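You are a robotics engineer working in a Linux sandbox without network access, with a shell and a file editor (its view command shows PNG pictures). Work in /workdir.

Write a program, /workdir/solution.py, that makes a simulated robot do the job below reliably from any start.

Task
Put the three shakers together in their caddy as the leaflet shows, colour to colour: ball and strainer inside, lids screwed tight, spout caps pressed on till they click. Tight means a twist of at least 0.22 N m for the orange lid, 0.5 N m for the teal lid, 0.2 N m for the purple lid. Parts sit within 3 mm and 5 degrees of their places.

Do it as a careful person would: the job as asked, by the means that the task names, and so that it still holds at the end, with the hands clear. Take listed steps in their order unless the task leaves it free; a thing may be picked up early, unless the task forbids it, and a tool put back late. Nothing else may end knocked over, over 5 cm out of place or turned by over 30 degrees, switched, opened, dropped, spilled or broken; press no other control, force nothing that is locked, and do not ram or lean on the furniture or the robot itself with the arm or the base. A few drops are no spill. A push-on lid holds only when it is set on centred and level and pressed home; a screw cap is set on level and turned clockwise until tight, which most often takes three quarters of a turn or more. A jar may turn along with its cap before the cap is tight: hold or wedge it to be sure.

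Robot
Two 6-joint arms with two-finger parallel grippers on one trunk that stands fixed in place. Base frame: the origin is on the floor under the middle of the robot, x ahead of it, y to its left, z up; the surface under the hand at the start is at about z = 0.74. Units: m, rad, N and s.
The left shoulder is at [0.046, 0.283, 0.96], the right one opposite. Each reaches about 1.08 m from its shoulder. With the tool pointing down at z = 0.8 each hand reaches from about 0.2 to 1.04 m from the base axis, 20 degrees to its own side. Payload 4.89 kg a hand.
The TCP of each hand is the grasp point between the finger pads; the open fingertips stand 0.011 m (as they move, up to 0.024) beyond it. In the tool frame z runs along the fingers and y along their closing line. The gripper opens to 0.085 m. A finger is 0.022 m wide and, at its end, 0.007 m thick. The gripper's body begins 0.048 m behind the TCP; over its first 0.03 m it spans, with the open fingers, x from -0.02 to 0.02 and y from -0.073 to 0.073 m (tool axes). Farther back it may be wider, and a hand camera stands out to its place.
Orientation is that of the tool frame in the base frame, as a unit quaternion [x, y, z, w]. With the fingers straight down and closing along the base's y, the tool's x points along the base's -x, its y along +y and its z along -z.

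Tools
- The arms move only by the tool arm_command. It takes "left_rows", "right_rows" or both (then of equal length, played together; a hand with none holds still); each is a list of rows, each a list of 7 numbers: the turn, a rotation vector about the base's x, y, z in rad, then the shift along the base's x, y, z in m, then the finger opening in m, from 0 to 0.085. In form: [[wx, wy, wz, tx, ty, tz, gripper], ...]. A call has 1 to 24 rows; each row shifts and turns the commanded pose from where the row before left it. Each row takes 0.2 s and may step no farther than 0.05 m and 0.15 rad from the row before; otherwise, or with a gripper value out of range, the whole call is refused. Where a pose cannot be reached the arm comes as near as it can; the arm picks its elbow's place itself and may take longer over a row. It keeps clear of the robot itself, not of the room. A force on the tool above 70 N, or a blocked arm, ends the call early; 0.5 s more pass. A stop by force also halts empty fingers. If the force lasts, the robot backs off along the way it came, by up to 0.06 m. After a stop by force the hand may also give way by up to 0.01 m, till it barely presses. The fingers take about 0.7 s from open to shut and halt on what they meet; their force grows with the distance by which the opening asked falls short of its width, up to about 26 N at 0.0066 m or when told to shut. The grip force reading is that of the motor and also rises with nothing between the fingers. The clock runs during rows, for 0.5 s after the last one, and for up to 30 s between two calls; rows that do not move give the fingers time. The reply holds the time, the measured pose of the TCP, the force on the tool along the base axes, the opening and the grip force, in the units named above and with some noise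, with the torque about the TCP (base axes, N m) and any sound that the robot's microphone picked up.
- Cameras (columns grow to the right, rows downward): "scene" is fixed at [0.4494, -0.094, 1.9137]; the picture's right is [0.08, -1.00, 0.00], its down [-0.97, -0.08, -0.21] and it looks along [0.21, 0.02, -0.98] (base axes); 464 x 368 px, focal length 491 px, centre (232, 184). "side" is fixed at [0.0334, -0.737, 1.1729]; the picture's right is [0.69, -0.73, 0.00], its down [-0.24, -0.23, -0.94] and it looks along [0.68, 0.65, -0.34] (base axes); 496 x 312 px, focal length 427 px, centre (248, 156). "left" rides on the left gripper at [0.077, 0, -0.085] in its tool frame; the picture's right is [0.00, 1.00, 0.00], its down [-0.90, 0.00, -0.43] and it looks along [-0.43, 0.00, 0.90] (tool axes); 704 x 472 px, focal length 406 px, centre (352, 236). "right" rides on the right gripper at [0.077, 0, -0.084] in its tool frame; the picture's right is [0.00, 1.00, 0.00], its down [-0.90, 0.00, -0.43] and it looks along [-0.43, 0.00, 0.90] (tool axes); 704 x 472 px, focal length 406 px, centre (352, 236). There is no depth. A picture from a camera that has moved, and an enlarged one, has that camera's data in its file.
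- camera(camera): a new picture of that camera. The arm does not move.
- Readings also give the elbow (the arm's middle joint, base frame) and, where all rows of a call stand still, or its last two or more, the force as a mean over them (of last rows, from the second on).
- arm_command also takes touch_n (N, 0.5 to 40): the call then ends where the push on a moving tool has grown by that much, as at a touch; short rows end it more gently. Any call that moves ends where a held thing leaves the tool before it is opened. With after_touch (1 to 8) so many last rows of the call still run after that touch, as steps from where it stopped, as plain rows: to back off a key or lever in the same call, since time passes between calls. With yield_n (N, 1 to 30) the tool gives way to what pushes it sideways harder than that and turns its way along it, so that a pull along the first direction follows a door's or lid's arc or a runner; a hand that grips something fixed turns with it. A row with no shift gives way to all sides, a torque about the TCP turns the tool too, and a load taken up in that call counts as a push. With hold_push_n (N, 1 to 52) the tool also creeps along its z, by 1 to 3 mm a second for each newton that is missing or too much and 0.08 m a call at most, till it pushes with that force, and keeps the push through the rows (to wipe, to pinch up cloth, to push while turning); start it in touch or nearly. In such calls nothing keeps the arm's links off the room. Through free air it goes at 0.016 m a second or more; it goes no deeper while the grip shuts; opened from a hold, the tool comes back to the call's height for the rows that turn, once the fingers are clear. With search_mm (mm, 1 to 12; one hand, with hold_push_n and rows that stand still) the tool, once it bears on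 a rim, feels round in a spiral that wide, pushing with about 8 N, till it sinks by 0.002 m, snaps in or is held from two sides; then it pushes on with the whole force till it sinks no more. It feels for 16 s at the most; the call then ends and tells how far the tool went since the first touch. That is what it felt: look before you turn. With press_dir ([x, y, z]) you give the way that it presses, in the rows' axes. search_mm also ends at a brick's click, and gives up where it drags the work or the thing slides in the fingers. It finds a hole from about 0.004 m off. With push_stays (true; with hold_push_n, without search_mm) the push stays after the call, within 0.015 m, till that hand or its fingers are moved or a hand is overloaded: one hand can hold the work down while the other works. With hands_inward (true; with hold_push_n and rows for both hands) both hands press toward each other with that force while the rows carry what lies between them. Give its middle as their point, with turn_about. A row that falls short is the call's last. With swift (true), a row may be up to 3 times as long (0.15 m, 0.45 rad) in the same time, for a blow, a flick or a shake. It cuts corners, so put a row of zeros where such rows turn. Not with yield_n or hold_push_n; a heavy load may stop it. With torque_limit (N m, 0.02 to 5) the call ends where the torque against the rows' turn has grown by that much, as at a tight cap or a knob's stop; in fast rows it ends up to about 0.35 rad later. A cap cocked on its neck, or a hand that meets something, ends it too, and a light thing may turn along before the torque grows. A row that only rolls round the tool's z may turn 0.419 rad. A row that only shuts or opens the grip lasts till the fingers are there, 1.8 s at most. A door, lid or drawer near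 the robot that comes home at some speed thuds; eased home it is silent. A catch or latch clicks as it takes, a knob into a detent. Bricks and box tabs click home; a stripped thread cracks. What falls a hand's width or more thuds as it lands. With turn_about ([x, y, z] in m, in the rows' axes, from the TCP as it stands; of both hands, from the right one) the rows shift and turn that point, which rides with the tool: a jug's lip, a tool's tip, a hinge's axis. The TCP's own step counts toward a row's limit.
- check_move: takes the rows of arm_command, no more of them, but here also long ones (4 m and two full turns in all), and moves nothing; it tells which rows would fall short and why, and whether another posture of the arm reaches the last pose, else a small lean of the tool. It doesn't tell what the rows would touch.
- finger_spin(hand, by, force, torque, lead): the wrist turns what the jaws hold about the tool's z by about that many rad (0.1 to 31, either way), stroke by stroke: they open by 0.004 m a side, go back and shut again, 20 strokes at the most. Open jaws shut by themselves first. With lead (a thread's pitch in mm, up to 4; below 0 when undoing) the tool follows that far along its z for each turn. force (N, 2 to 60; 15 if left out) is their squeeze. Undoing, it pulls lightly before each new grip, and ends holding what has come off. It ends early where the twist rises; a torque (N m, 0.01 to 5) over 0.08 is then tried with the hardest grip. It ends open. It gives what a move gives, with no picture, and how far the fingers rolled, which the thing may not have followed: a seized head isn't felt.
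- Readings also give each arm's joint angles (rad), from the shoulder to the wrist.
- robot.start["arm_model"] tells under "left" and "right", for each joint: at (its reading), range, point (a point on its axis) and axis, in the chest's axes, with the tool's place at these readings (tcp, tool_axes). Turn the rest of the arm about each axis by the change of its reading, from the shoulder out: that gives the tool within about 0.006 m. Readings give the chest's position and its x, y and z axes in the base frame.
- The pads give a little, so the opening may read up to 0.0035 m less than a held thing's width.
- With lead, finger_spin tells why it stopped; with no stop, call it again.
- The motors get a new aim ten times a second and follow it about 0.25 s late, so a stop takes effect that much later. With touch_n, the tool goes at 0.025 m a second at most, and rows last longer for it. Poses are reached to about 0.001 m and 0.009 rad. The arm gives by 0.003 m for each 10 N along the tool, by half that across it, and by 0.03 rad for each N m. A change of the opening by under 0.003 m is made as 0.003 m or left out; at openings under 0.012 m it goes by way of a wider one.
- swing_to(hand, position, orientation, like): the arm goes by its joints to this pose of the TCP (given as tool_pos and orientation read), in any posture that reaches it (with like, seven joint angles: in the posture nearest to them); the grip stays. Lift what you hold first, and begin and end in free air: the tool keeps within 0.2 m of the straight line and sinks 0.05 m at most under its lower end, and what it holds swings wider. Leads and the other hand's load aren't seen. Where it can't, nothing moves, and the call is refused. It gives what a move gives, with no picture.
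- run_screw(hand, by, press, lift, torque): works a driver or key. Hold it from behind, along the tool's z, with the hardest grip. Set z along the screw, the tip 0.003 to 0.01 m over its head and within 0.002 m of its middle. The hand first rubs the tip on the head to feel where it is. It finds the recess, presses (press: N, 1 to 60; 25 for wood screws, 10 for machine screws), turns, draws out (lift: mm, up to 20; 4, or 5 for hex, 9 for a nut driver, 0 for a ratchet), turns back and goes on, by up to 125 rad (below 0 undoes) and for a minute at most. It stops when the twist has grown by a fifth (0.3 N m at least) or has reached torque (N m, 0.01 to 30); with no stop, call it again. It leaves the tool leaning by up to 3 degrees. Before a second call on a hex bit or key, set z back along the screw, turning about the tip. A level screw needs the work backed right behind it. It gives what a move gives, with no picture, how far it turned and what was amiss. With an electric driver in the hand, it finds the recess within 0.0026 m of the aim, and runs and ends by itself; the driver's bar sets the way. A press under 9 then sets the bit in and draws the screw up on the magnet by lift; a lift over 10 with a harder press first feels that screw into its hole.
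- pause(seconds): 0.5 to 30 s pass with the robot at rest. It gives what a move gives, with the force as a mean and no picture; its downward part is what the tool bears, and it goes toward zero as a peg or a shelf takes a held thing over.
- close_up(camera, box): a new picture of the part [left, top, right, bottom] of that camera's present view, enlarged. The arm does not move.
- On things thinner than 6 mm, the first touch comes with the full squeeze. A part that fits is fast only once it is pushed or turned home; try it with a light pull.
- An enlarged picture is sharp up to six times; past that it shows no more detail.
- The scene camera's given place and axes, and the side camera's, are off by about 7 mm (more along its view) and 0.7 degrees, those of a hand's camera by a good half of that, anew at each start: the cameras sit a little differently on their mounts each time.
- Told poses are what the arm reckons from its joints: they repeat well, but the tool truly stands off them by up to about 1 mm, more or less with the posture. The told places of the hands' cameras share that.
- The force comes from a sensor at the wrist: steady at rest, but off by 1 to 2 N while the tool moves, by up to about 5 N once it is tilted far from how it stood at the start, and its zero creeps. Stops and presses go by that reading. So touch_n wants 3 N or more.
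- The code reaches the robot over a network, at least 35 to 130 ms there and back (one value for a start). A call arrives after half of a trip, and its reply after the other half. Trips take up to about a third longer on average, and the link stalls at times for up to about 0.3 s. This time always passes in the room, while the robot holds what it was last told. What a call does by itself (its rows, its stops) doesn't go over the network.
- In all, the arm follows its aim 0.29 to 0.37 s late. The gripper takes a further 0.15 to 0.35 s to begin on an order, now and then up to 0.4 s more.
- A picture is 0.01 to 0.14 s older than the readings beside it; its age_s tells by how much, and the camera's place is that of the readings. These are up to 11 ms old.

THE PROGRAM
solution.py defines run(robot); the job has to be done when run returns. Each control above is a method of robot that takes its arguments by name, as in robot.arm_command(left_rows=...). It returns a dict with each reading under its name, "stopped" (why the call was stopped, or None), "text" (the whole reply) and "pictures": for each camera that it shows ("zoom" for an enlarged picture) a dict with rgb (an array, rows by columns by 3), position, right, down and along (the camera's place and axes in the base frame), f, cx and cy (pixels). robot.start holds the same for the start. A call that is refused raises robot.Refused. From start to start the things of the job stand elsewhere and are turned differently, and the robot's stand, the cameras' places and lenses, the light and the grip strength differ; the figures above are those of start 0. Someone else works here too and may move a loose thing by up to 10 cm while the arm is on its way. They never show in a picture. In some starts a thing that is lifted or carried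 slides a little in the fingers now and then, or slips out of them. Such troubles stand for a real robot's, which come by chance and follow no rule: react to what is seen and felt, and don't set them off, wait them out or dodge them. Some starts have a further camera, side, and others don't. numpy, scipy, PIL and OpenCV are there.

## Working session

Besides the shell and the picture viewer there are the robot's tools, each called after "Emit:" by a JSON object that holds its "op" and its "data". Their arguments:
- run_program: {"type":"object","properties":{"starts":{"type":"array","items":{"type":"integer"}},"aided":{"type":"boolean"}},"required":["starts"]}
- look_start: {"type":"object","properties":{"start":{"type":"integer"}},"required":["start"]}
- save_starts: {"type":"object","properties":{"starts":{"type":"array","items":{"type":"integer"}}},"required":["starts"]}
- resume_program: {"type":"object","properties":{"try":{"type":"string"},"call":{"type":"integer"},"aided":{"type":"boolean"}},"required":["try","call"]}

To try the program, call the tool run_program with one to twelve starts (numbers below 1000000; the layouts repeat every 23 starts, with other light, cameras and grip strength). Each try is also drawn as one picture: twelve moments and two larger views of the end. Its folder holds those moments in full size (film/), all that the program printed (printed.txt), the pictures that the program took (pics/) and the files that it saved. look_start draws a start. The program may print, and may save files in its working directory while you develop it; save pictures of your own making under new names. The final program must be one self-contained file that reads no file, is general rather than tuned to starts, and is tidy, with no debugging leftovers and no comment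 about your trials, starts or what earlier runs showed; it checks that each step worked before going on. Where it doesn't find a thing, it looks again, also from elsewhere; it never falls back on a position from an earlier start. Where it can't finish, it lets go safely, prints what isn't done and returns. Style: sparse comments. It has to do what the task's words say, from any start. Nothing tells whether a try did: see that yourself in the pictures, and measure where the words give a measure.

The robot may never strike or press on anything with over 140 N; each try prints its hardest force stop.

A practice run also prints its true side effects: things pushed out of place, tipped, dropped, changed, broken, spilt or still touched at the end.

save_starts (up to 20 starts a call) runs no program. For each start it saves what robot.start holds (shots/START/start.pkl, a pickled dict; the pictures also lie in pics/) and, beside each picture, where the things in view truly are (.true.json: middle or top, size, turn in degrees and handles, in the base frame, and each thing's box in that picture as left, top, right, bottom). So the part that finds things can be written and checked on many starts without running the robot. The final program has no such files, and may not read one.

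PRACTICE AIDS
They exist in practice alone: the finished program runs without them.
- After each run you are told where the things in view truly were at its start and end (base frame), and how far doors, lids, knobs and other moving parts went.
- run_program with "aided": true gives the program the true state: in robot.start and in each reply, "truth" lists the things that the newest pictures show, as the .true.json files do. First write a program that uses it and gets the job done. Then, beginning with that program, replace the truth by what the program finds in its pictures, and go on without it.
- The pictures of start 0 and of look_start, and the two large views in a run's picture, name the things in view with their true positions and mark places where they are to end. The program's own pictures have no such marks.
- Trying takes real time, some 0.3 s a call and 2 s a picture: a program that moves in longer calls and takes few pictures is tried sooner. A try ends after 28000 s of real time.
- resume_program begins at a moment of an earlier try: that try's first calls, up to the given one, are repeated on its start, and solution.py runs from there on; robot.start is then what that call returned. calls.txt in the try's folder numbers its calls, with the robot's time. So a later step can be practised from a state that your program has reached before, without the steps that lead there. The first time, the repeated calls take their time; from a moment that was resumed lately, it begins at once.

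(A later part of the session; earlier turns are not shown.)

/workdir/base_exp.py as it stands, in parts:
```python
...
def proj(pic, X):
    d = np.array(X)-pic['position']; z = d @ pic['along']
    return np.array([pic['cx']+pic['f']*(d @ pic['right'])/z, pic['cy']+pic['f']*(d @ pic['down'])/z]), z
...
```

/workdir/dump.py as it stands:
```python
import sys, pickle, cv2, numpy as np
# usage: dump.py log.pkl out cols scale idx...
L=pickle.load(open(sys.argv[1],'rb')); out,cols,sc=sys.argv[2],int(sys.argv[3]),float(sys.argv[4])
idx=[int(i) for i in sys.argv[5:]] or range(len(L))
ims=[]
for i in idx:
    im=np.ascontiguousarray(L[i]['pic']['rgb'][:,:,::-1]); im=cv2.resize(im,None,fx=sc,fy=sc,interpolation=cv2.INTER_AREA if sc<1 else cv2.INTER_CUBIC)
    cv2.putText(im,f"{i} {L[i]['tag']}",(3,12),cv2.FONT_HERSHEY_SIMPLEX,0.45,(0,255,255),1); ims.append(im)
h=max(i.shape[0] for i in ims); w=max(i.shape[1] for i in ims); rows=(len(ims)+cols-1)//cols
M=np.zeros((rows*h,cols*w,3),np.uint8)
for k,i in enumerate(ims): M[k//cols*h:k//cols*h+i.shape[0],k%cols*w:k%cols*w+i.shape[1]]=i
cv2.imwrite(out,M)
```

View /workdir/tmp/a.png

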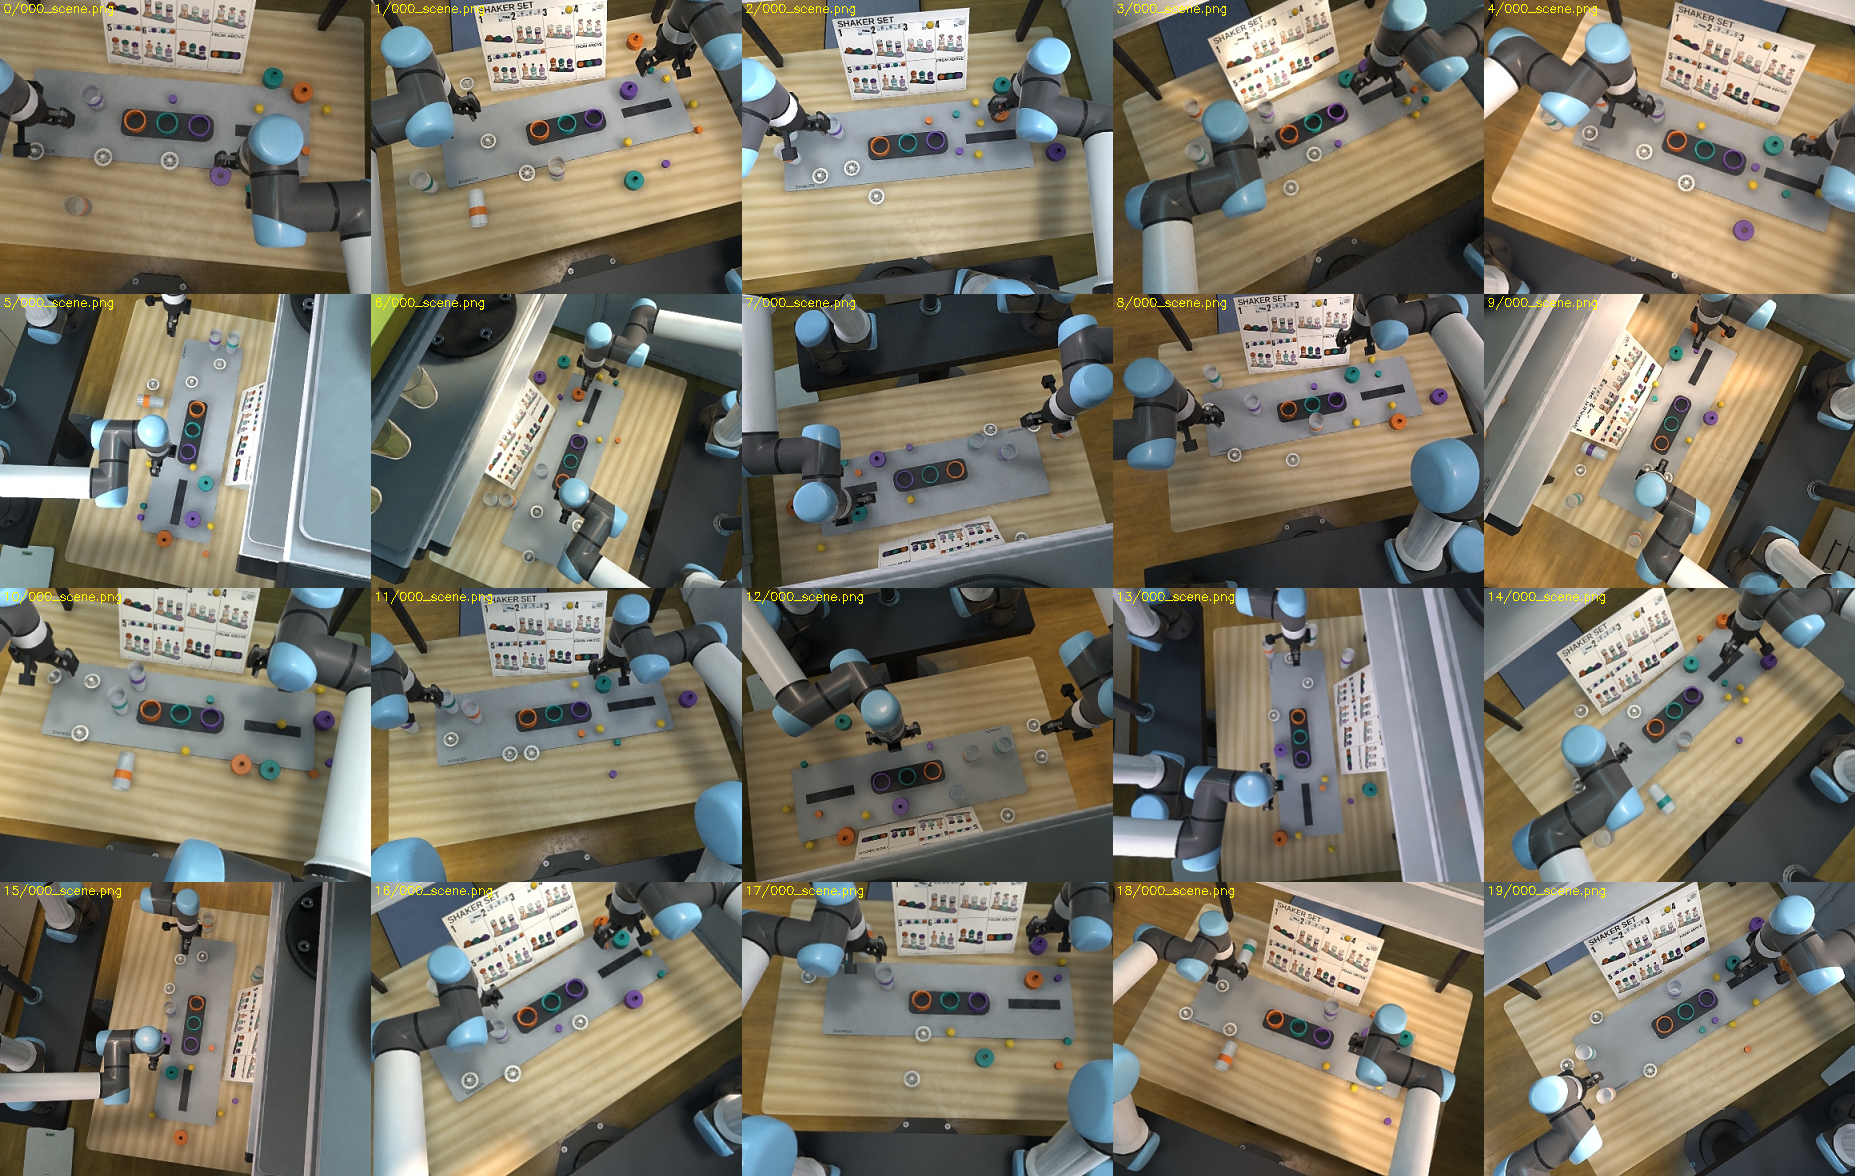

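```bash
cd /workdir && cat > dev/lay.py <<'E'
import json, glob, pickle, numpy as np
def layout(k):
    best = {}
    for f in glob.glob(f'/workdir/shots/{k}/pics/*.true.json'):
        for t in json.load(open(f))['things']:
            best[(t['name'], tuple(t['centre']))] = t
    return list(best.values())
if __name__ == '__main__':
    for k in range(23):
        L = layout(k); s = pickle.load(open(f'/workdir/shots/{k}/start.pkl', 'rb'))
        c = [t for t in L if 'caddy' in t['name']][0]
        print(k, len(L), 'caddy', c['centre'][:2], c['yaw'], 'L', s['left_tool_pos'], 'R', s['right_tool_pos'], list(s['pictures']))
        print('    ', ' '.join(f"{''.join(w[0] for w in t['name'].split()[:1])}{t['name'].split()[-1][:3]}({t['centre'][0]:.2f},{t['centre'][1]:.2f}{','+str(t['tilt']) if t['tilt']>2 and 'ball' not in t['name'] else ''})" for t in sorted(L, key=lambda t: t['name'].split()[-1]) if 'caddy' not in t['name']))
E
python dev/lay.py
```

```text
0 16 caddy [0.745, -0.02] -90.0 L [0.6504, 0.2265, 1.0624] R [0.5903, -0.2211, 1.0603] ['scene', 'right', 'left', 'side']
     mbal(0.83,-0.50) mbal(0.82,-0.29) mbal(0.61,-0.41) ocap(0.70,-0.44) tcap(0.58,-0.28) pcap(0.83,-0.03) ocup(0.48,0.20) tcup(0.79,0.51) pcup(0.80,0.20) olid(0.88,-0.42) tlid(0.92,-0.33,9) plid(0.60,-0.19,10) wstr(0.64,-0.04) wstr(0.63,0.36) wstr(0.63,0.16)
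1 16 caddy [0.645, 0.03] -90.0 L [0.5864, 0.3391, 1.0746] R [0.6239, -0.2141, 1.0435] ['scene', 'right', 'left', 'side']
     mbal(0.74,-0.37) mbal(0.62,-0.43) mbal(0.54,-0.15) ocap(0.52,-0.41,22) tcap(0.79,-0.33) pcap(0.43,-0.26) ocup(0.44,0.37,89) tcup(0.54,0.51) pcup(0.49,0.10) olid(0.93,-0.31) tlid(0.40,-0.13) plid(0.72,-0.22) wstr(0.65,0.30) wstr(0.51,0.20,15) wstr(0.90,0.34)
2 16 caddy [0.584, -0.152] -91.0 L [0.5524, 0.0956, 1.077] R [0.5685, -0.4499, 1.0151] ['scene', 'right', 'left', 'side']
     mbal(0.52,-0.39) mbal(0.71,-0.41) mbal(0.63,-0.41) ocap(0.66,-0.23) tcap(0.68,-0.34) pcap(0.54,-0.33) ocup(0.58,0.24) tcup(0.67,0.25) pcup(0.66,0.09) olid(0.66,-0.49) tlid(0.77,-0.52) plid(0.49,-0.66) wstr(0.53,0.05) wstr(0.42,-0.03) wstr(0.51,0.15)
3 16 caddy [0.645, -0.07] -90.0 L [0.5294, 0.1841, 1.0492] R [0.5776, -0.2075, 1.0515] ['scene', 'right', 'left', 'side']
     mbal(0.57,-0.42) mbal(0.60,-0.53) mbal(0.51,-0.42) ocap(0.60,-0.47) tcap(0.54,-0.49) pcap(0.54,-0.12) ocup(0.86,0.28) tcup(0.71,0.33) pcup(0.75,0.06) olid(0.73,-0.50) tlid(0.75,-0.27) plid(0.76,-0.36) wstr(0.48,0.10) wstr(0.54,-0.02) wstr(0.58,0.35)
4 16 caddy [0.595, -0.07] -90.0 L [0.5435, 0.138, 1.061] R [0.5672, -0.3334, 1.0663] ['scene', 'right', 'left', 'side']
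     mbal(0.68,-0.03) mbal(0.58,-0.45) mbal(0.54,-0.25) ocap(0.76,-0.39,23) tcap(0.55,-0.35) pcap(0.60,-0.24) ocup(0.64,0.30) tcup(0.52,0.44) pcup(0.66,0.12) olid(0.73,-0.53,8) tlid(0.69,-0.28) plid(0.40,-0.26) wstr(0.53,0.12) wstr(0.48,-0.05) wstr(0.53,0.31)
5 16 caddy [0.695, 0.03] -90.0 L [0.571, 0.3023, 1.0911] R [0.6217, -0.1706, 1.0666] ['scene', 'right', 'left', 'side']
     mbal(0.55,-0.14) mbal(0.73,-0.12) mbal(0.84,-0.33) ocap(0.84,-0.44) tcap(0.56,-0.31,25) pcap(0.56,-0.35,23) ocup(0.50,0.12,89) tcup(0.79,0.45) pcup(0.71,0.44) olid(0.67,-0.41,11) tlid(0.79,-0.17) plid(0.76,-0.32) wstr(0.49,0.21) wstr(0.65,0.25) wstr(0.75,0.36)
6 16 caddy [0.595, -0.02] -90.0 L [0.5311, 0.1791, 1.0569] R [0.6281, -0.2837, 1.0639] ['scene', 'right', 'left', 'side']
     mbal(0.62,-0.20) mbal(0.51,-0.16) mbal(0.61,-0.47) ocap(0.43,-0.20) tcap(0.53,-0.47,90) pcap(0.75,-0.30,26) ocup(0.77,0.24,12) tcup(0.84,0.26) pcup(0.69,0.07) olid(0.68,-0.34) tlid(0.80,-0.48) plid(0.88,-0.36) wstr(0.61,0.41,22) wstr(0.47,0.22,17) wstr(0.65,0.23)
7 16 caddy [0.582, -0.126] -90.0 L [0.5203, 0.2085, 1.0788] R [0.6435, -0.3576, 1.0527] ['scene', 'right', 'left', 'side']
     mbal(0.77,-0.56) mbal(0.54,-0.62) mbal(0.66,-0.21) ocap(0.52,-0.39) tcap(0.48,-0.44) pcap(0.46,-0.18) ocup(0.52,0.39) tcup(0.50,0.06) pcup(0.56,0.16) olid(0.61,-0.64) tlid(0.67,-0.41) plid(0.49,-0.31) wstr(0.87,0.16) wstr(0.47,0.30) wstr(0.45,0.14,17)
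8 16 caddy [0.638, -0.121] -89.0 L [0.5132, 0.2256, 1.0822] R [0.7236, -0.2806, 0.9954] ['scene', 'right', 'left', 'side']
     mbal(0.58,-0.43) mbal(0.79,-0.40) mbal(0.54,-0.27) ocap(0.89,-0.53) tcap(0.72,-0.42) pcap(0.72,-0.15) ocup(0.55,-0.12) tcup(0.82,0.24) pcup(0.67,0.10) olid(0.51,-0.43,11) tlid(0.74,-0.31) plid(0.58,-0.63) wstr(0.50,0.21,15) wstr(0.44,-0.00) wstr(0.71,0.29)
9 16 caddy [0.595, 0.03] -90.0 L [0.5445, 0.2476, 1.0383] R [0.6263, -0.2771, 1.0189] ['scene', 'right', 'left', 'side']
     mbal(0.44,-0.15) mbal(0.49,0.06) mbal(0.74,-0.10) ocap(0.57,-0.45) tcap(0.71,-0.04) pcap(0.65,-0.32) ocup(0.51,0.54) tcup(0.81,0.51) pcup(0.84,0.29,89) olid(0.68,-0.41,13) tlid(0.72,-0.26) plid(0.45,-0.07,9) wstr(0.86,0.40) wstr(0.60,0.26) wstr(0.51,0.25)
10 16 caddy [0.595, -0.17] -90.0 L [0.5434, 0.1353, 1.0538] R [0.5842, -0.3933, 1.0971] ['scene', 'right', 'left', 'side']
     mbal(0.61,-0.49) mbal(0.48,-0.20) mbal(0.76,-0.61) ocap(0.47,-0.60,23) tcap(0.67,-0.26) pcap(0.51,-0.65) ocup(0.39,-0.03,89) tcup(0.59,0.02) pcup(0.69,-0.02) olid(0.46,-0.37,11) tlid(0.46,-0.46,10) plid(0.64,-0.62,9) wstr(0.68,0.14) wstr(0.68,0.27,21) wstr(0.49,0.13)
11 16 caddy [0.695, -0.02] -90.0 L [0.6848, 0.3683, 0.9941] R [0.7022, -0.1974, 0.9891] ['scene', 'right', 'left', 'side']
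     mbal(0.60,-0.40) mbal(0.62,-0.17) mbal(0.81,-0.12) ocap(0.61,-0.11) tcap(0.56,-0.23,90) pcap(0.45,-0.19) ocup(0.73,0.26) tcup(0.79,0.34) pcup(0.74,0.49) olid(0.83,-0.45,11) tlid(0.79,-0.23) plid(0.68,-0.53) wstr(0.57,0.08,19) wstr(0.66,0.35) wstr(0.58,0.15)
12 16 caddy [0.645, -0.07] -90.0 L [0.6261, 0.4029, 1.053] R [0.5564, -0.0681, 1.0579] ['scene', 'right', 'left', 'side']
     mbal(0.67,-0.53) mbal(0.75,-0.24) mbal(0.81,-0.46) ocap(0.71,-0.41) tcap(0.52,-0.45,28) pcap(0.55,0.04) ocup(0.62,0.17) tcup(0.61,0.29) pcup(0.74,0.09) olid(0.81,-0.33,12) tlid(0.39,-0.27) plid(0.74,-0.12) wstr(0.68,0.45) wstr(0.55,0.45) wstr(0.86,0.26)
13 16 caddy [0.595, -0.17] -90.0 L [0.6017, 0.1073, 1.0229] R [0.4745, -0.3681, 1.0453] ['scene', 'right', 'left', 'side']
     mbal(0.68,-0.66) mbal(0.69,-0.36) mbal(0.55,-0.59) ocap(0.67,-0.40) tcap(0.50,-0.34) pcap(0.79,-0.47) ocup(0.49,0.26) tcup(0.69,0.31) pcup(0.84,0.17) olid(0.47,-0.59,10) tlid(0.88,-0.43) plid(0.50,-0.22) wstr(0.58,0.22) wstr(0.48,-0.06) wstr(0.66,0.09)
14 16 caddy [0.595, -0.12] -90.0 L [0.5271, 0.1902, 1.0298] R [0.5415, -0.3222, 1.0324] ['scene', 'right', 'left', 'side']
     mbal(0.49,-0.38) mbal(0.44,-0.36) mbal(0.49,-0.31) ocap(0.76,-0.43,22) tcap(0.55,-0.35) pcap(0.35,-0.22) ocup(0.48,-0.06) tcup(0.39,0.14,89) pcup(0.43,0.36) olid(0.75,-0.55,9) tlid(0.69,-0.31) plid(0.49,-0.55,11) wstr(0.85,0.13) wstr(0.70,-0.01) wstr(0.63,0.32,18)
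15 16 caddy [0.645, -0.02] -90.0 L [0.5761, 0.2596, 0.9978] R [0.5251, -0.1974, 1.0016] ['scene', 'right', 'left', 'side']
     mbal(0.66,-0.21) mbal(0.53,-0.44) mbal(0.81,-0.39) ocap(0.74,-0.12) tcap(0.45,-0.17) pcap(0.87,-0.33) ocup(0.65,0.47) tcup(0.90,0.25) pcup(0.53,0.02) olid(0.66,-0.51) tlid(0.58,-0.25) plid(0.53,-0.11) wstr(0.51,0.14,14) wstr(0.54,0.28) wstr(0.64,0.31)
16 16 caddy [0.645, -0.12] -90.0 L [0.6497, 0.1016, 0.997] R [0.6148, -0.3092, 1.0613] ['scene', 'right', 'left', 'side']
     mbal(0.62,-0.51) mbal(0.68,-0.59) mbal(0.75,-0.53) ocap(0.73,-0.41) tcap(0.53,-0.51) pcap(0.56,-0.09) ocup(0.66,0.40) tcup(0.87,0.17) pcup(0.64,0.08) olid(0.81,-0.44,12) tlid(0.72,-0.46) plid(0.51,-0.36,10) wstr(0.54,-0.17) wstr(0.57,0.24) wstr(0.51,0.11,15)
17 16 caddy [0.595, -0.07] -90.0 L [0.6144, 0.1859, 1.0316] R [0.6996, -0.3321, 1.0023] ['scene', 'right', 'left', 'side']
     mbal(0.49,-0.07) mbal(0.76,-0.47) mbal(0.45,-0.27) ocap(0.38,-0.43) tcap(0.47,-0.47,28) pcap(0.69,-0.45) ocup(0.82,0.23,89) tcup(0.73,0.29) pcup(0.66,0.15) olid(0.68,-0.36) tlid(0.40,-0.19) plid(0.82,-0.39) wstr(0.48,0.02) wstr(0.33,0.05) wstr(0.69,0.43)
18 16 caddy [0.645, -0.02] -90.0 L [0.6619, 0.2421, 0.9925] R [0.5532, -0.2895, 1.0273] ['scene', 'right', 'left', 'side']
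     mbal(0.51,-0.29) mbal(0.55,-0.17) mbal(0.54,-0.37) ocap(0.81,-0.27,23) tcap(0.60,-0.40) pcap(0.43,-0.44) ocup(0.45,0.19,89) tcup(0.87,0.29,89) pcup(0.74,-0.11) olid(0.66,-0.54) tlid(0.75,-0.41) plid(0.71,-0.28) wstr(0.55,0.22) wstr(0.71,0.33) wstr(0.55,0.41)
19 16 caddy [0.695, -0.12] -90.0 L [0.6291, 0.2981, 0.9911] R [0.6651, -0.307, 1.0905] ['scene', 'right', 'left', 'side']
     mbal(0.75,-0.30) mbal(0.56,-0.25) mbal(0.58,-0.37) ocap(0.45,-0.25) tcap(0.60,-0.14) pcap(0.61,-0.20) ocup(0.58,0.29) tcup(0.75,0.28) pcup(0.78,-0.12) olid(0.64,-0.56,12) tlid(0.76,-0.39) plid(0.85,-0.56,9) wstr(0.76,0.37) wstr(0.86,0.18,13) wstr(0.58,0.11)
20 16 caddy [0.595, -0.17] -90.0 L [0.6022, 0.1504, 1.0486] R [0.6129, -0.4561, 1.0799] ['scene', 'right', 'left', 'side']
     mbal(0.59,-0.35) mbal(0.70,-0.23) mbal(0.60,-0.47) ocap(0.37,-0.41) tcap(0.70,-0.32) pcap(0.49,-0.25) ocup(0.52,0.07) tcup(0.61,0.34) pcup(0.42,-0.02) olid(0.74,-0.56) tlid(0.45,-0.38,9) plid(0.69,-0.40) wstr(0.77,0.11) wstr(0.47,-0.18,19) wstr(0.51,0.21)
21 16 caddy [0.645, -0.12] -90.0 L [0.6319, 0.217, 1.0916] R [0.4991, -0.2551, 1.0965] ['scene', 'right', 'left', 'side']
     mbal(0.50,-0.16) mbal(0.56,-0.18) mbal(0.76,-0.60) ocap(0.59,-0.58) tcap(0.37,-0.51) pcap(0.48,-0.22) ocup(0.56,-0.05) tcup(0.89,0.12,89) pcup(0.54,0.16) olid(0.50,-0.42,10) tlid(0.77,-0.52) plid(0.74,-0.37) wstr(0.47,0.00) wstr(0.95,0.26,149) wstr(0.71,0.25)
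22 16 caddy [0.595, -0.12] -90.0 L [0.5509, 0.2257, 1.0527] R [0.6597, -0.3384, 1.0733] ['scene', 'right', 'left', 'side']
     mbal(0.46,-0.44) mbal(0.46,-0.34) mbal(0.60,-0.57) ocap(0.65,-0.35) tcap(0.51,-0.53) pcap(0.39,-0.21) ocup(0.81,0.20) tcup(0.69,0.31) pcup(0.51,0.36) olid(0.71,-0.58,8) tlid(0.80,-0.42) plid(0.51,-0.18) wstr(0.52,0.07) wstr(0.46,0.17,14) wstr(0.63,0.41)
```

```bash
cd /workdir && python -c "
import pickle, numpy as np
np.set_printoptions(precision=4,suppress=True)
print(np.load('dev/cal2.npy'))
for r in ('004','005','006','008','009'):
    L=pickle.load(open(f'runs/{r}_start2/log.pkl','rb'))
    print(r,[(i,l['tag'],l['cam'][0],'z' if l['box'] is not None else '') for i,l in enumerate(L)])
"
```

```text
[ 0.0005  0.      0.0044 -0.0045  0.0017  0.0079  0.0001 -0.0004 -0.0024
 -0.0092  0.0122  0.0061  0.5828 -0.1524  0.783   1.5467  0.095   0.0314
 -0.      0.    ]
004 [(0, 'cal', 'r', ''), (1, 'cal', 'r', ''), (2, 'cal', 'r', ''), (3, 'cal', 'r', ''), (4, 'cal', 'r', ''), (5, 'cal', 'r', ''), (6, 'cal', 'r', ''), (7, 'teal lid', 'r', 'z'), (8, 'teal lid', 'r', 'z'), (9, 'teal spout cap', 'r', 'z'), (10, 'teal spout cap', 'r', 'z'), (11, 'mixing ball', 'r', 'z'), (12, 'mixing ball', 'r', 'z'), (13, 'cal', 'l', ''), (14, 'cal', 'l', ''), (15, 'cal', 'l', ''), (16, 'cal', 'l', ''), (17, 'cal', 'l', ''), (18, 'cal', 'l', ''), (19, 'ring', 'l', 'z'), (20, 'purple shaker cup', 'l', 'z'), (21, 'purple shaker cup', 'l', 'z'), (22, 'white strainer', 'l', 'z'), (23, 'white strainer', 'l', 'z'), (24, 'room', 'l', ''), (25, 'fingers', 'l', ''), (26, 'fingers', 'l', ''), (27, 'fingers', 'l', ''), (28, 'fingers', 'l', ''), (29, 'fingers', 'l', '')]
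005 [(0, 'cup held', 'l', ''), (1, 'cup over well', 'l', ''), (2, 'cup in well', 'l', ''), (3, 'truth', 's', ''), (4, 'truth', 's', ''), (5, 'cup placed', 'l', ''), (6, 'at ball', 'r', ''), (7, 'ball held', 'r', ''), (8, 'ball over cup', 'r', ''), (9, 'ball in cup', 'r', ''), (10, 'ball dropped', 'r', ''), (11, 'truth', 's', ''), (12, 'at strainer', 'l', ''), (13, 'strainer held', 'l', ''), (14, 'strainer over cup', 'l', ''), (15, 'strainer on cup', 'l', ''), (16, 'strainer placed', 'l', ''), (17, 'truth', 's', ''), (18, 'at lid', 'r', ''), (19, 'lid held', 'r', ''), (20, 'lid over cup', 'r', ''), (21, 'lid on cup', 'r', ''), (22, 'truth', 's', ''), (23, 'truth', 's', ''), (24, 'truth', 's', ''), (25, 'truth', 's', ''), (26, 'truth', 's', '')]
006 [(0, 'cup held', 'l', ''), (1, 'cup over well', 'l', ''), (2, 'cup in well', 'l', ''), (3, 'truth', 's', ''), (4, 'truth', 's', ''), (5, 'cup placed', 'l', ''), (6, 'at ball', 'r', ''), (7, 'ball held', 'r', ''), (8, 'ball over cup', 'r', ''), (9, 'ball dropped', 'r', ''), (10, 'truth', 's', ''), (11, 'at strainer', 'l', ''), (12, 'strainer held', 'l', ''), (13, 'strainer over cup', 'l', ''), (14, 'strainer on cup', 'l', ''), (15, 'strainer placed', 'l', ''), (16, 'truth', 's', ''), (17, 'at lid', 'r', ''), (18, 'lid held', 'r', ''), (19, 'lid over cup', 'r', ''), (20, 'lid on cup', 'r', ''), (21, 'truth', 's', ''), (22, 'truth', 's', ''), (23, 'truth', 's', ''), (24, 'truth', 's', ''), (25, 'truth', 's', '')]
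008 [(0, 'before', 'l', ''), (1, 'before', 'r', ''), (2, 'before', 's', 'z'), (3, 'hold', 'l', ''), (4, 'hold', 'r', ''), (5, 'hold', 's', 'z'), (6, 'hold', 's', 'z'), (7, 'truth', 's', ''), (8, 'truth', 's', ''), (9, 'truth', 's', ''), (10, 'truth', 's', ''), (11, 'truth', 's', ''), (12, 'truth', 's', ''), (13, 'truth', 's', ''), (14, 'truth', 's', ''), (15, 'truth', 's', '')]
009 [(0, 'at cap', 'r', ''), (1, 'cap over', 'r', ''), (2, 'truth', 's', ''), (3, 'cap touch', 'r', ''), (4, 'truth', 's', ''), (5, 'cap pressed', 'r', ''), (6, 'truth', 's', ''), (7, 'cap done', 'r', ''), (8, 'done side', 'r', 'z'), (9, 'hand', 'l', ''), (10, 'hand', 'l', ''), (11, 'hand', 'l', ''), (12, 'room', 'l', ''), (13, 'room', 'l', '')]
```

```bash
cd /workdir && python dump.py runs/006_start2/log.pkl tmp/a.png 3 0.9 0 1 5 7 8 9 11 13 15 17 19 20; python dump.py runs/004_start2/log.pkl tmp/b.png 3 0.9 0 3 7 8 9 10 11 20 21 22 23 24
```

```text
(no output)
```

View /workdir/tmp/a.png

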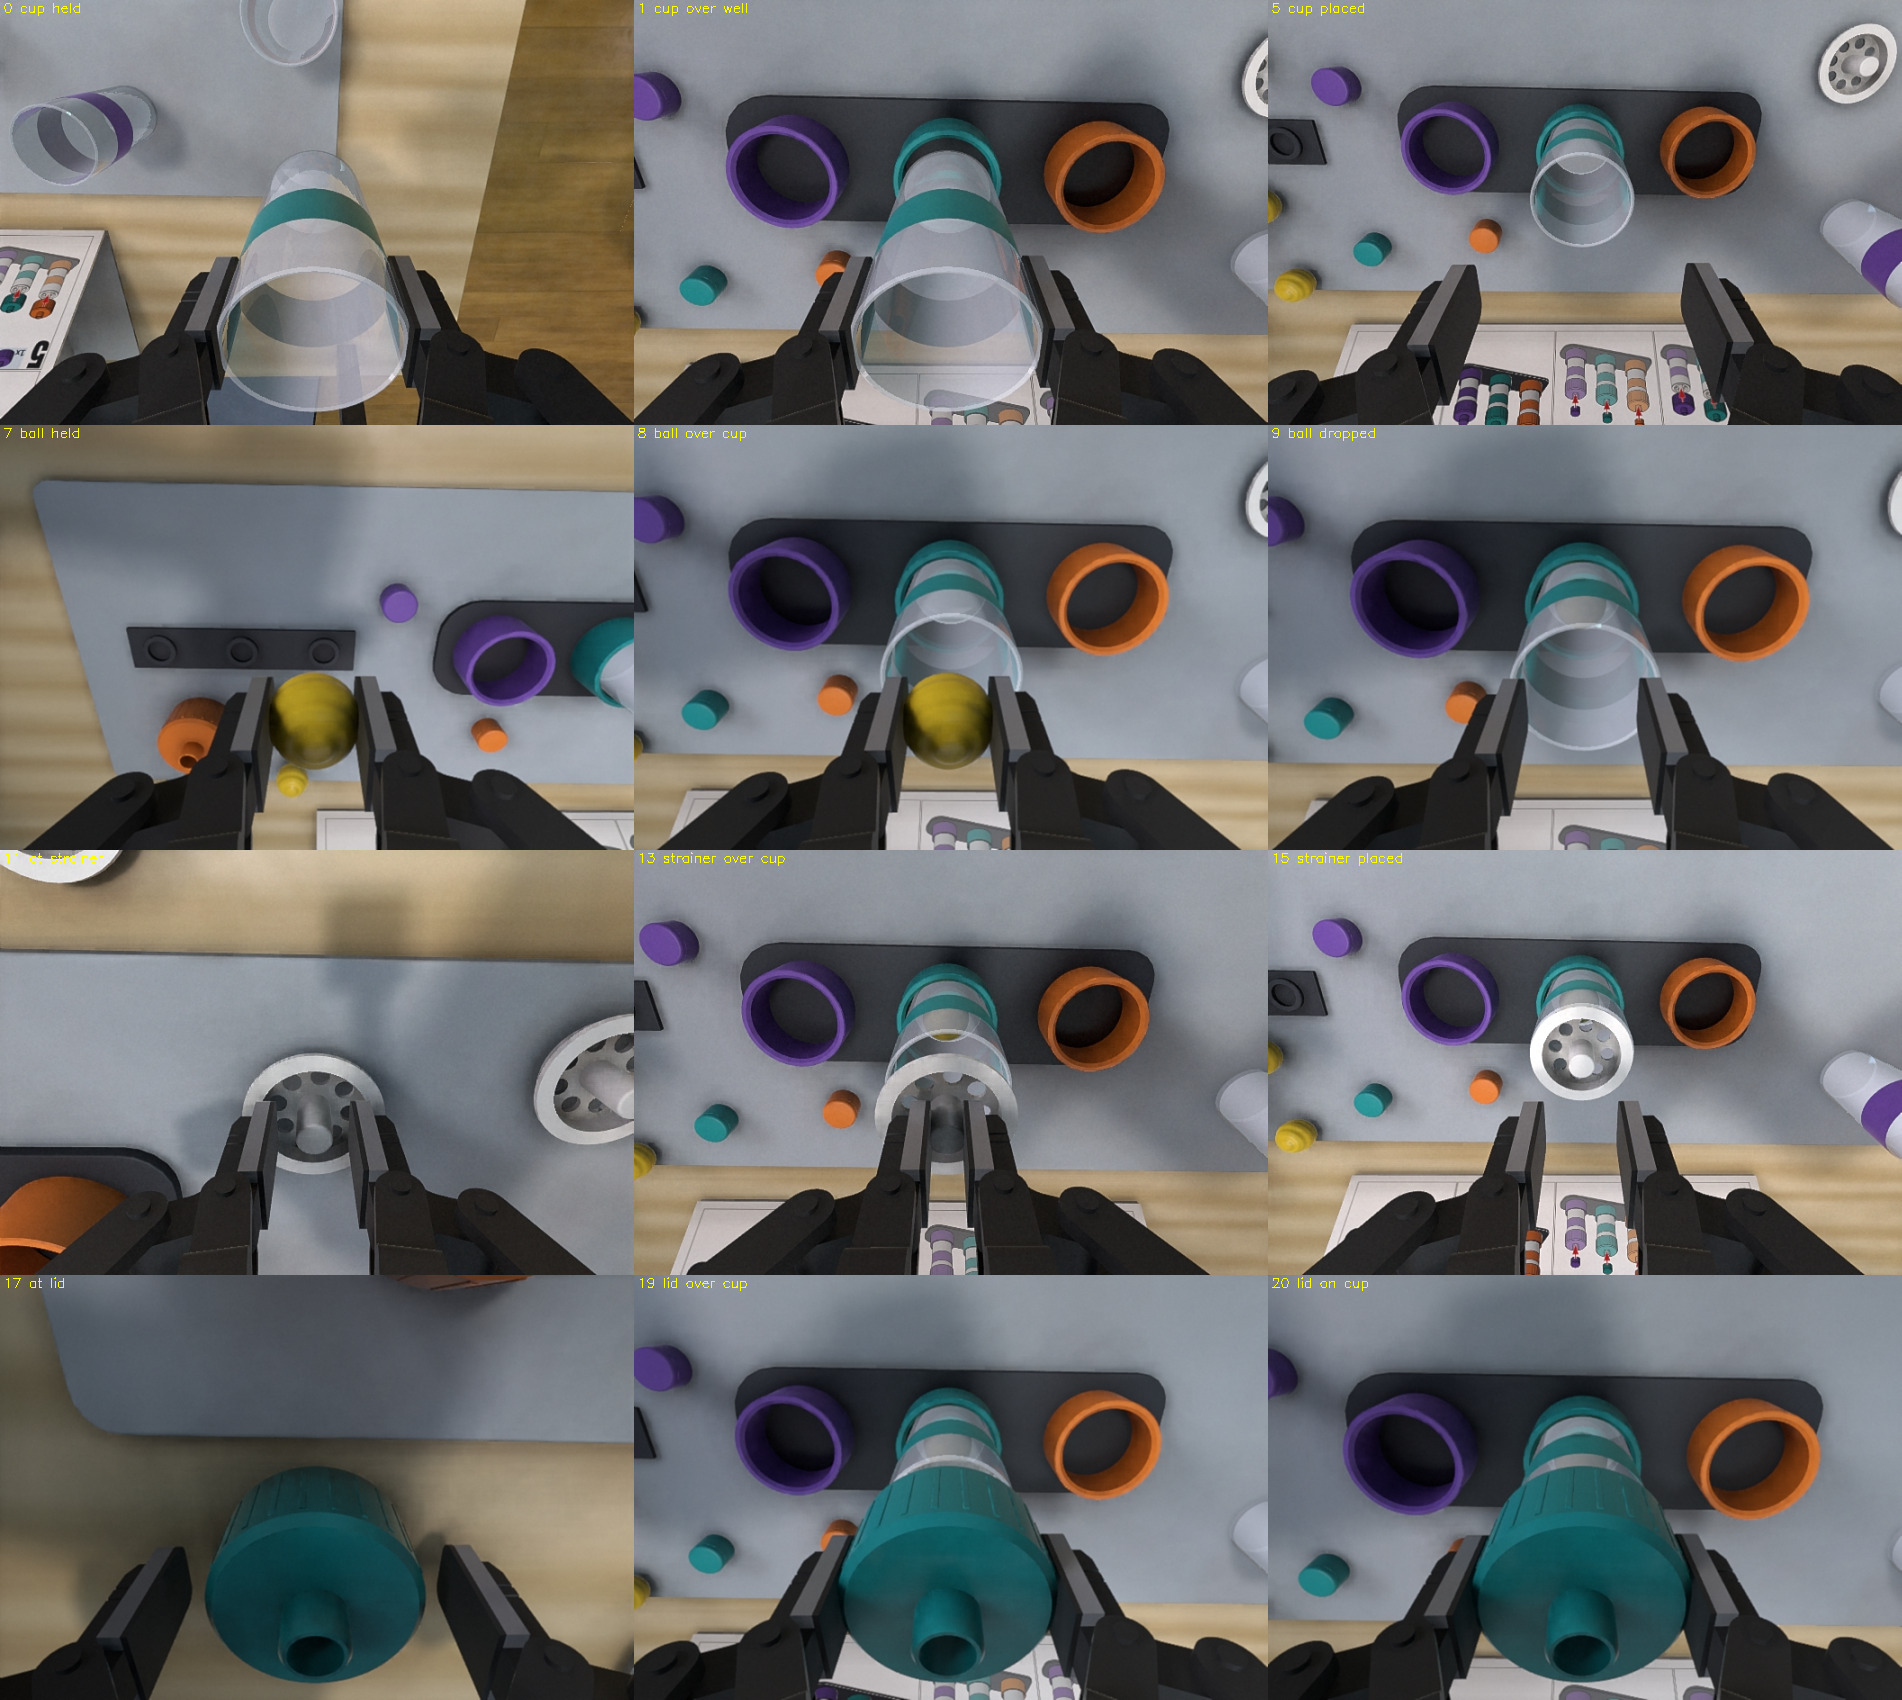

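View /workdir/tmp/b.png

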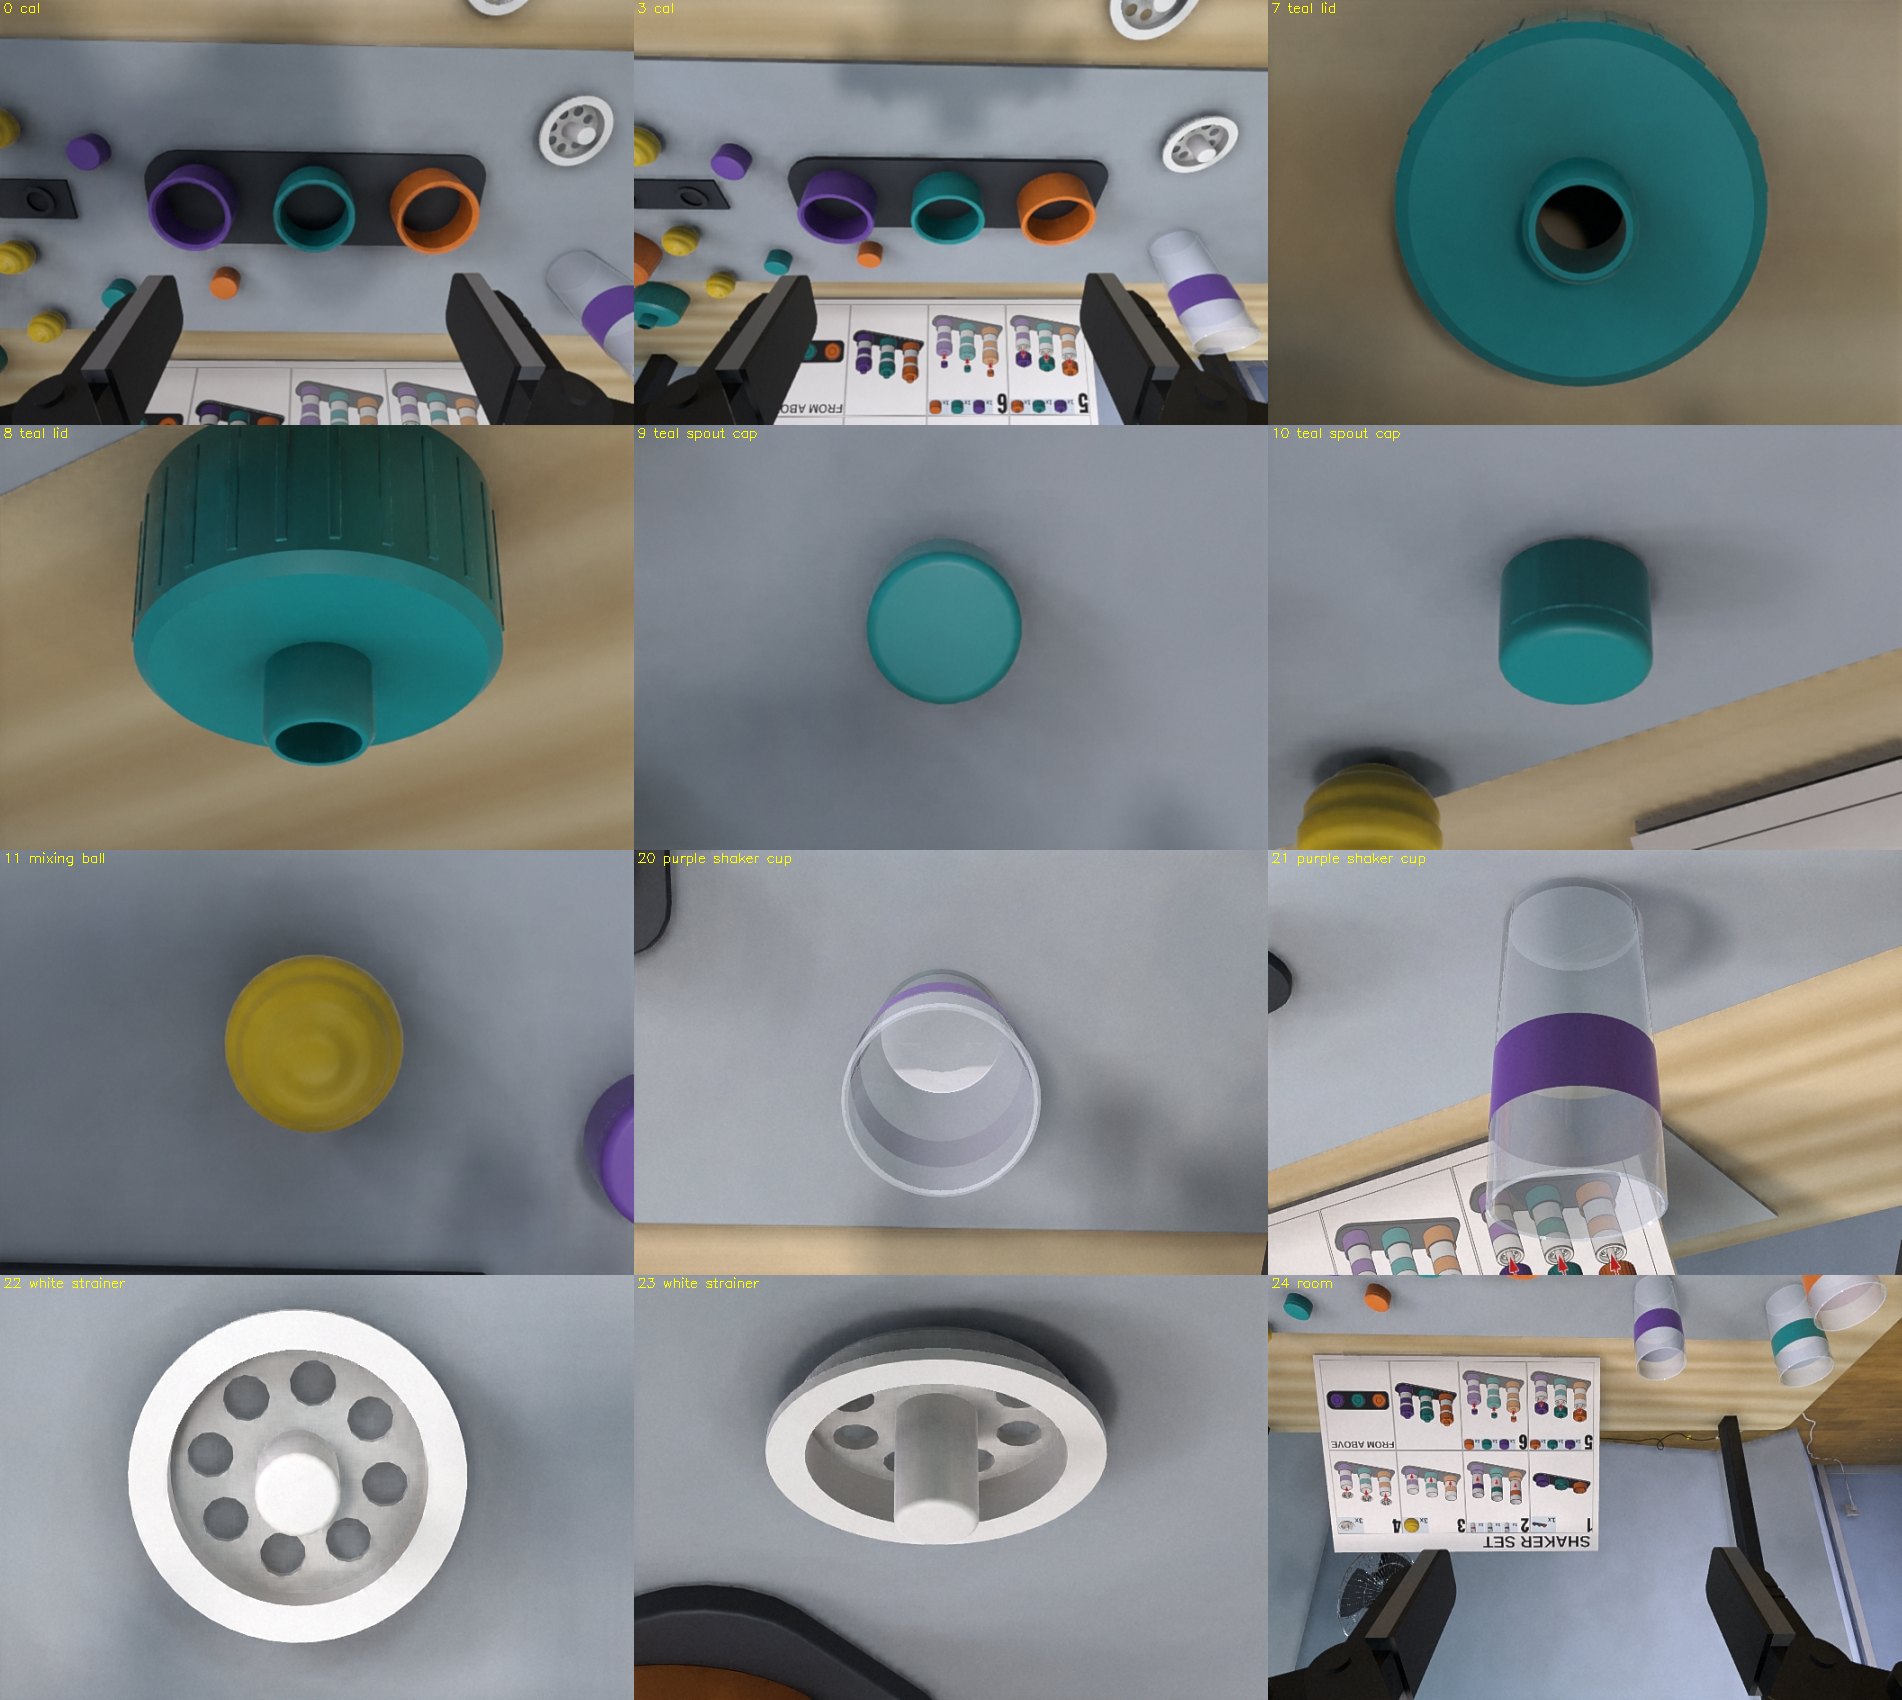

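```bash
cd /workdir && cat > dev/overlay.py <<'E'
import sys, pickle, cv2, numpy as np
sys.path.insert(0,'dev'); from lay import layout
cam=sys.argv[1]; ks=[int(a) for a in sys.argv[2:]]
ims=[]
for k in ks:
    s=pickle.load(open(f'shots/{k}/start.pkl','rb')); p=s['pictures'][cam]
    c=np.array([t for t in layout(k) if 'caddy' in t['name']][0]['centre']); c[2]=0
    c[0]=round((c[0]-.595)/.05)*.05+.595; c[1]=round((c[1]-.03)/.05)*.05+.03
    im=cv2.resize(np.ascontiguousarray(p['rgb'][:,:,::-1]),None,fx=1.3,fy=1.3,interpolation=cv2.INTER_CUBIC)
    def poly(P,col,closed=True):
        P=np.array(P)+c
        if closed: P=np.vstack([P,P[:1]])
        P=np.vstack([np.linspace(a,b,20) for a,b in zip(P[:-1],P[1:])])
        d=P-p['position']; z=d@p['along']; u=np.c_[p['cx']+p['f']*(d@p['right'])/z,p['cy']+p['f']*(d@p['down'])/z]*1.3
        cv2.polylines(im,[np.round(u[z>.05]*8).astype(np.int32)],False,col,1,cv2.LINE_AA,3)
    poly([[.184,-.218,.748],[.184,.202,.748],[.329,.202,1.005],[.329,-.218,1.005]],(0,0,255))
    poly([[-.125,-.44,.748],[-.125,.44,.748],[.135,.44,.748],[.135,-.44,.748]],(0,255,0))
    poly([[.192,-.5,1.25],[.192,.45,1.25],[.45,.45,1.25],[.45,-.5,1.25]],(255,0,255))
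    for y in (.45,-.49): poly([[.375,y,.74],[.375,y,1.25]],(255,255,0),False)
    cv2.putText(im,f'{k} {s["chest position"]}',(3,12),cv2.FONT_HERSHEY_SIMPLEX,0.45,(0,255,255),1); ims.append(im)
cols=3; h,w=ims[0].shape[:2]; M=np.zeros(((len(ims)+cols-1)//cols*h,cols*w,3),np.uint8)
for k,i in enumerate(ims): M[k//cols*h:k//cols*h+h,k%cols*w:k%cols*w+w]=i
cv2.imwrite(f'tmp/{cam}.png',M)
E
python dev/overlay.py scene 0 1 4 5 6 7 9 12 13 15 19 21; python dev/overlay.py side 0 1 4 5 6 7 9 12 13 15 19 21
```

```text
(no output)
```

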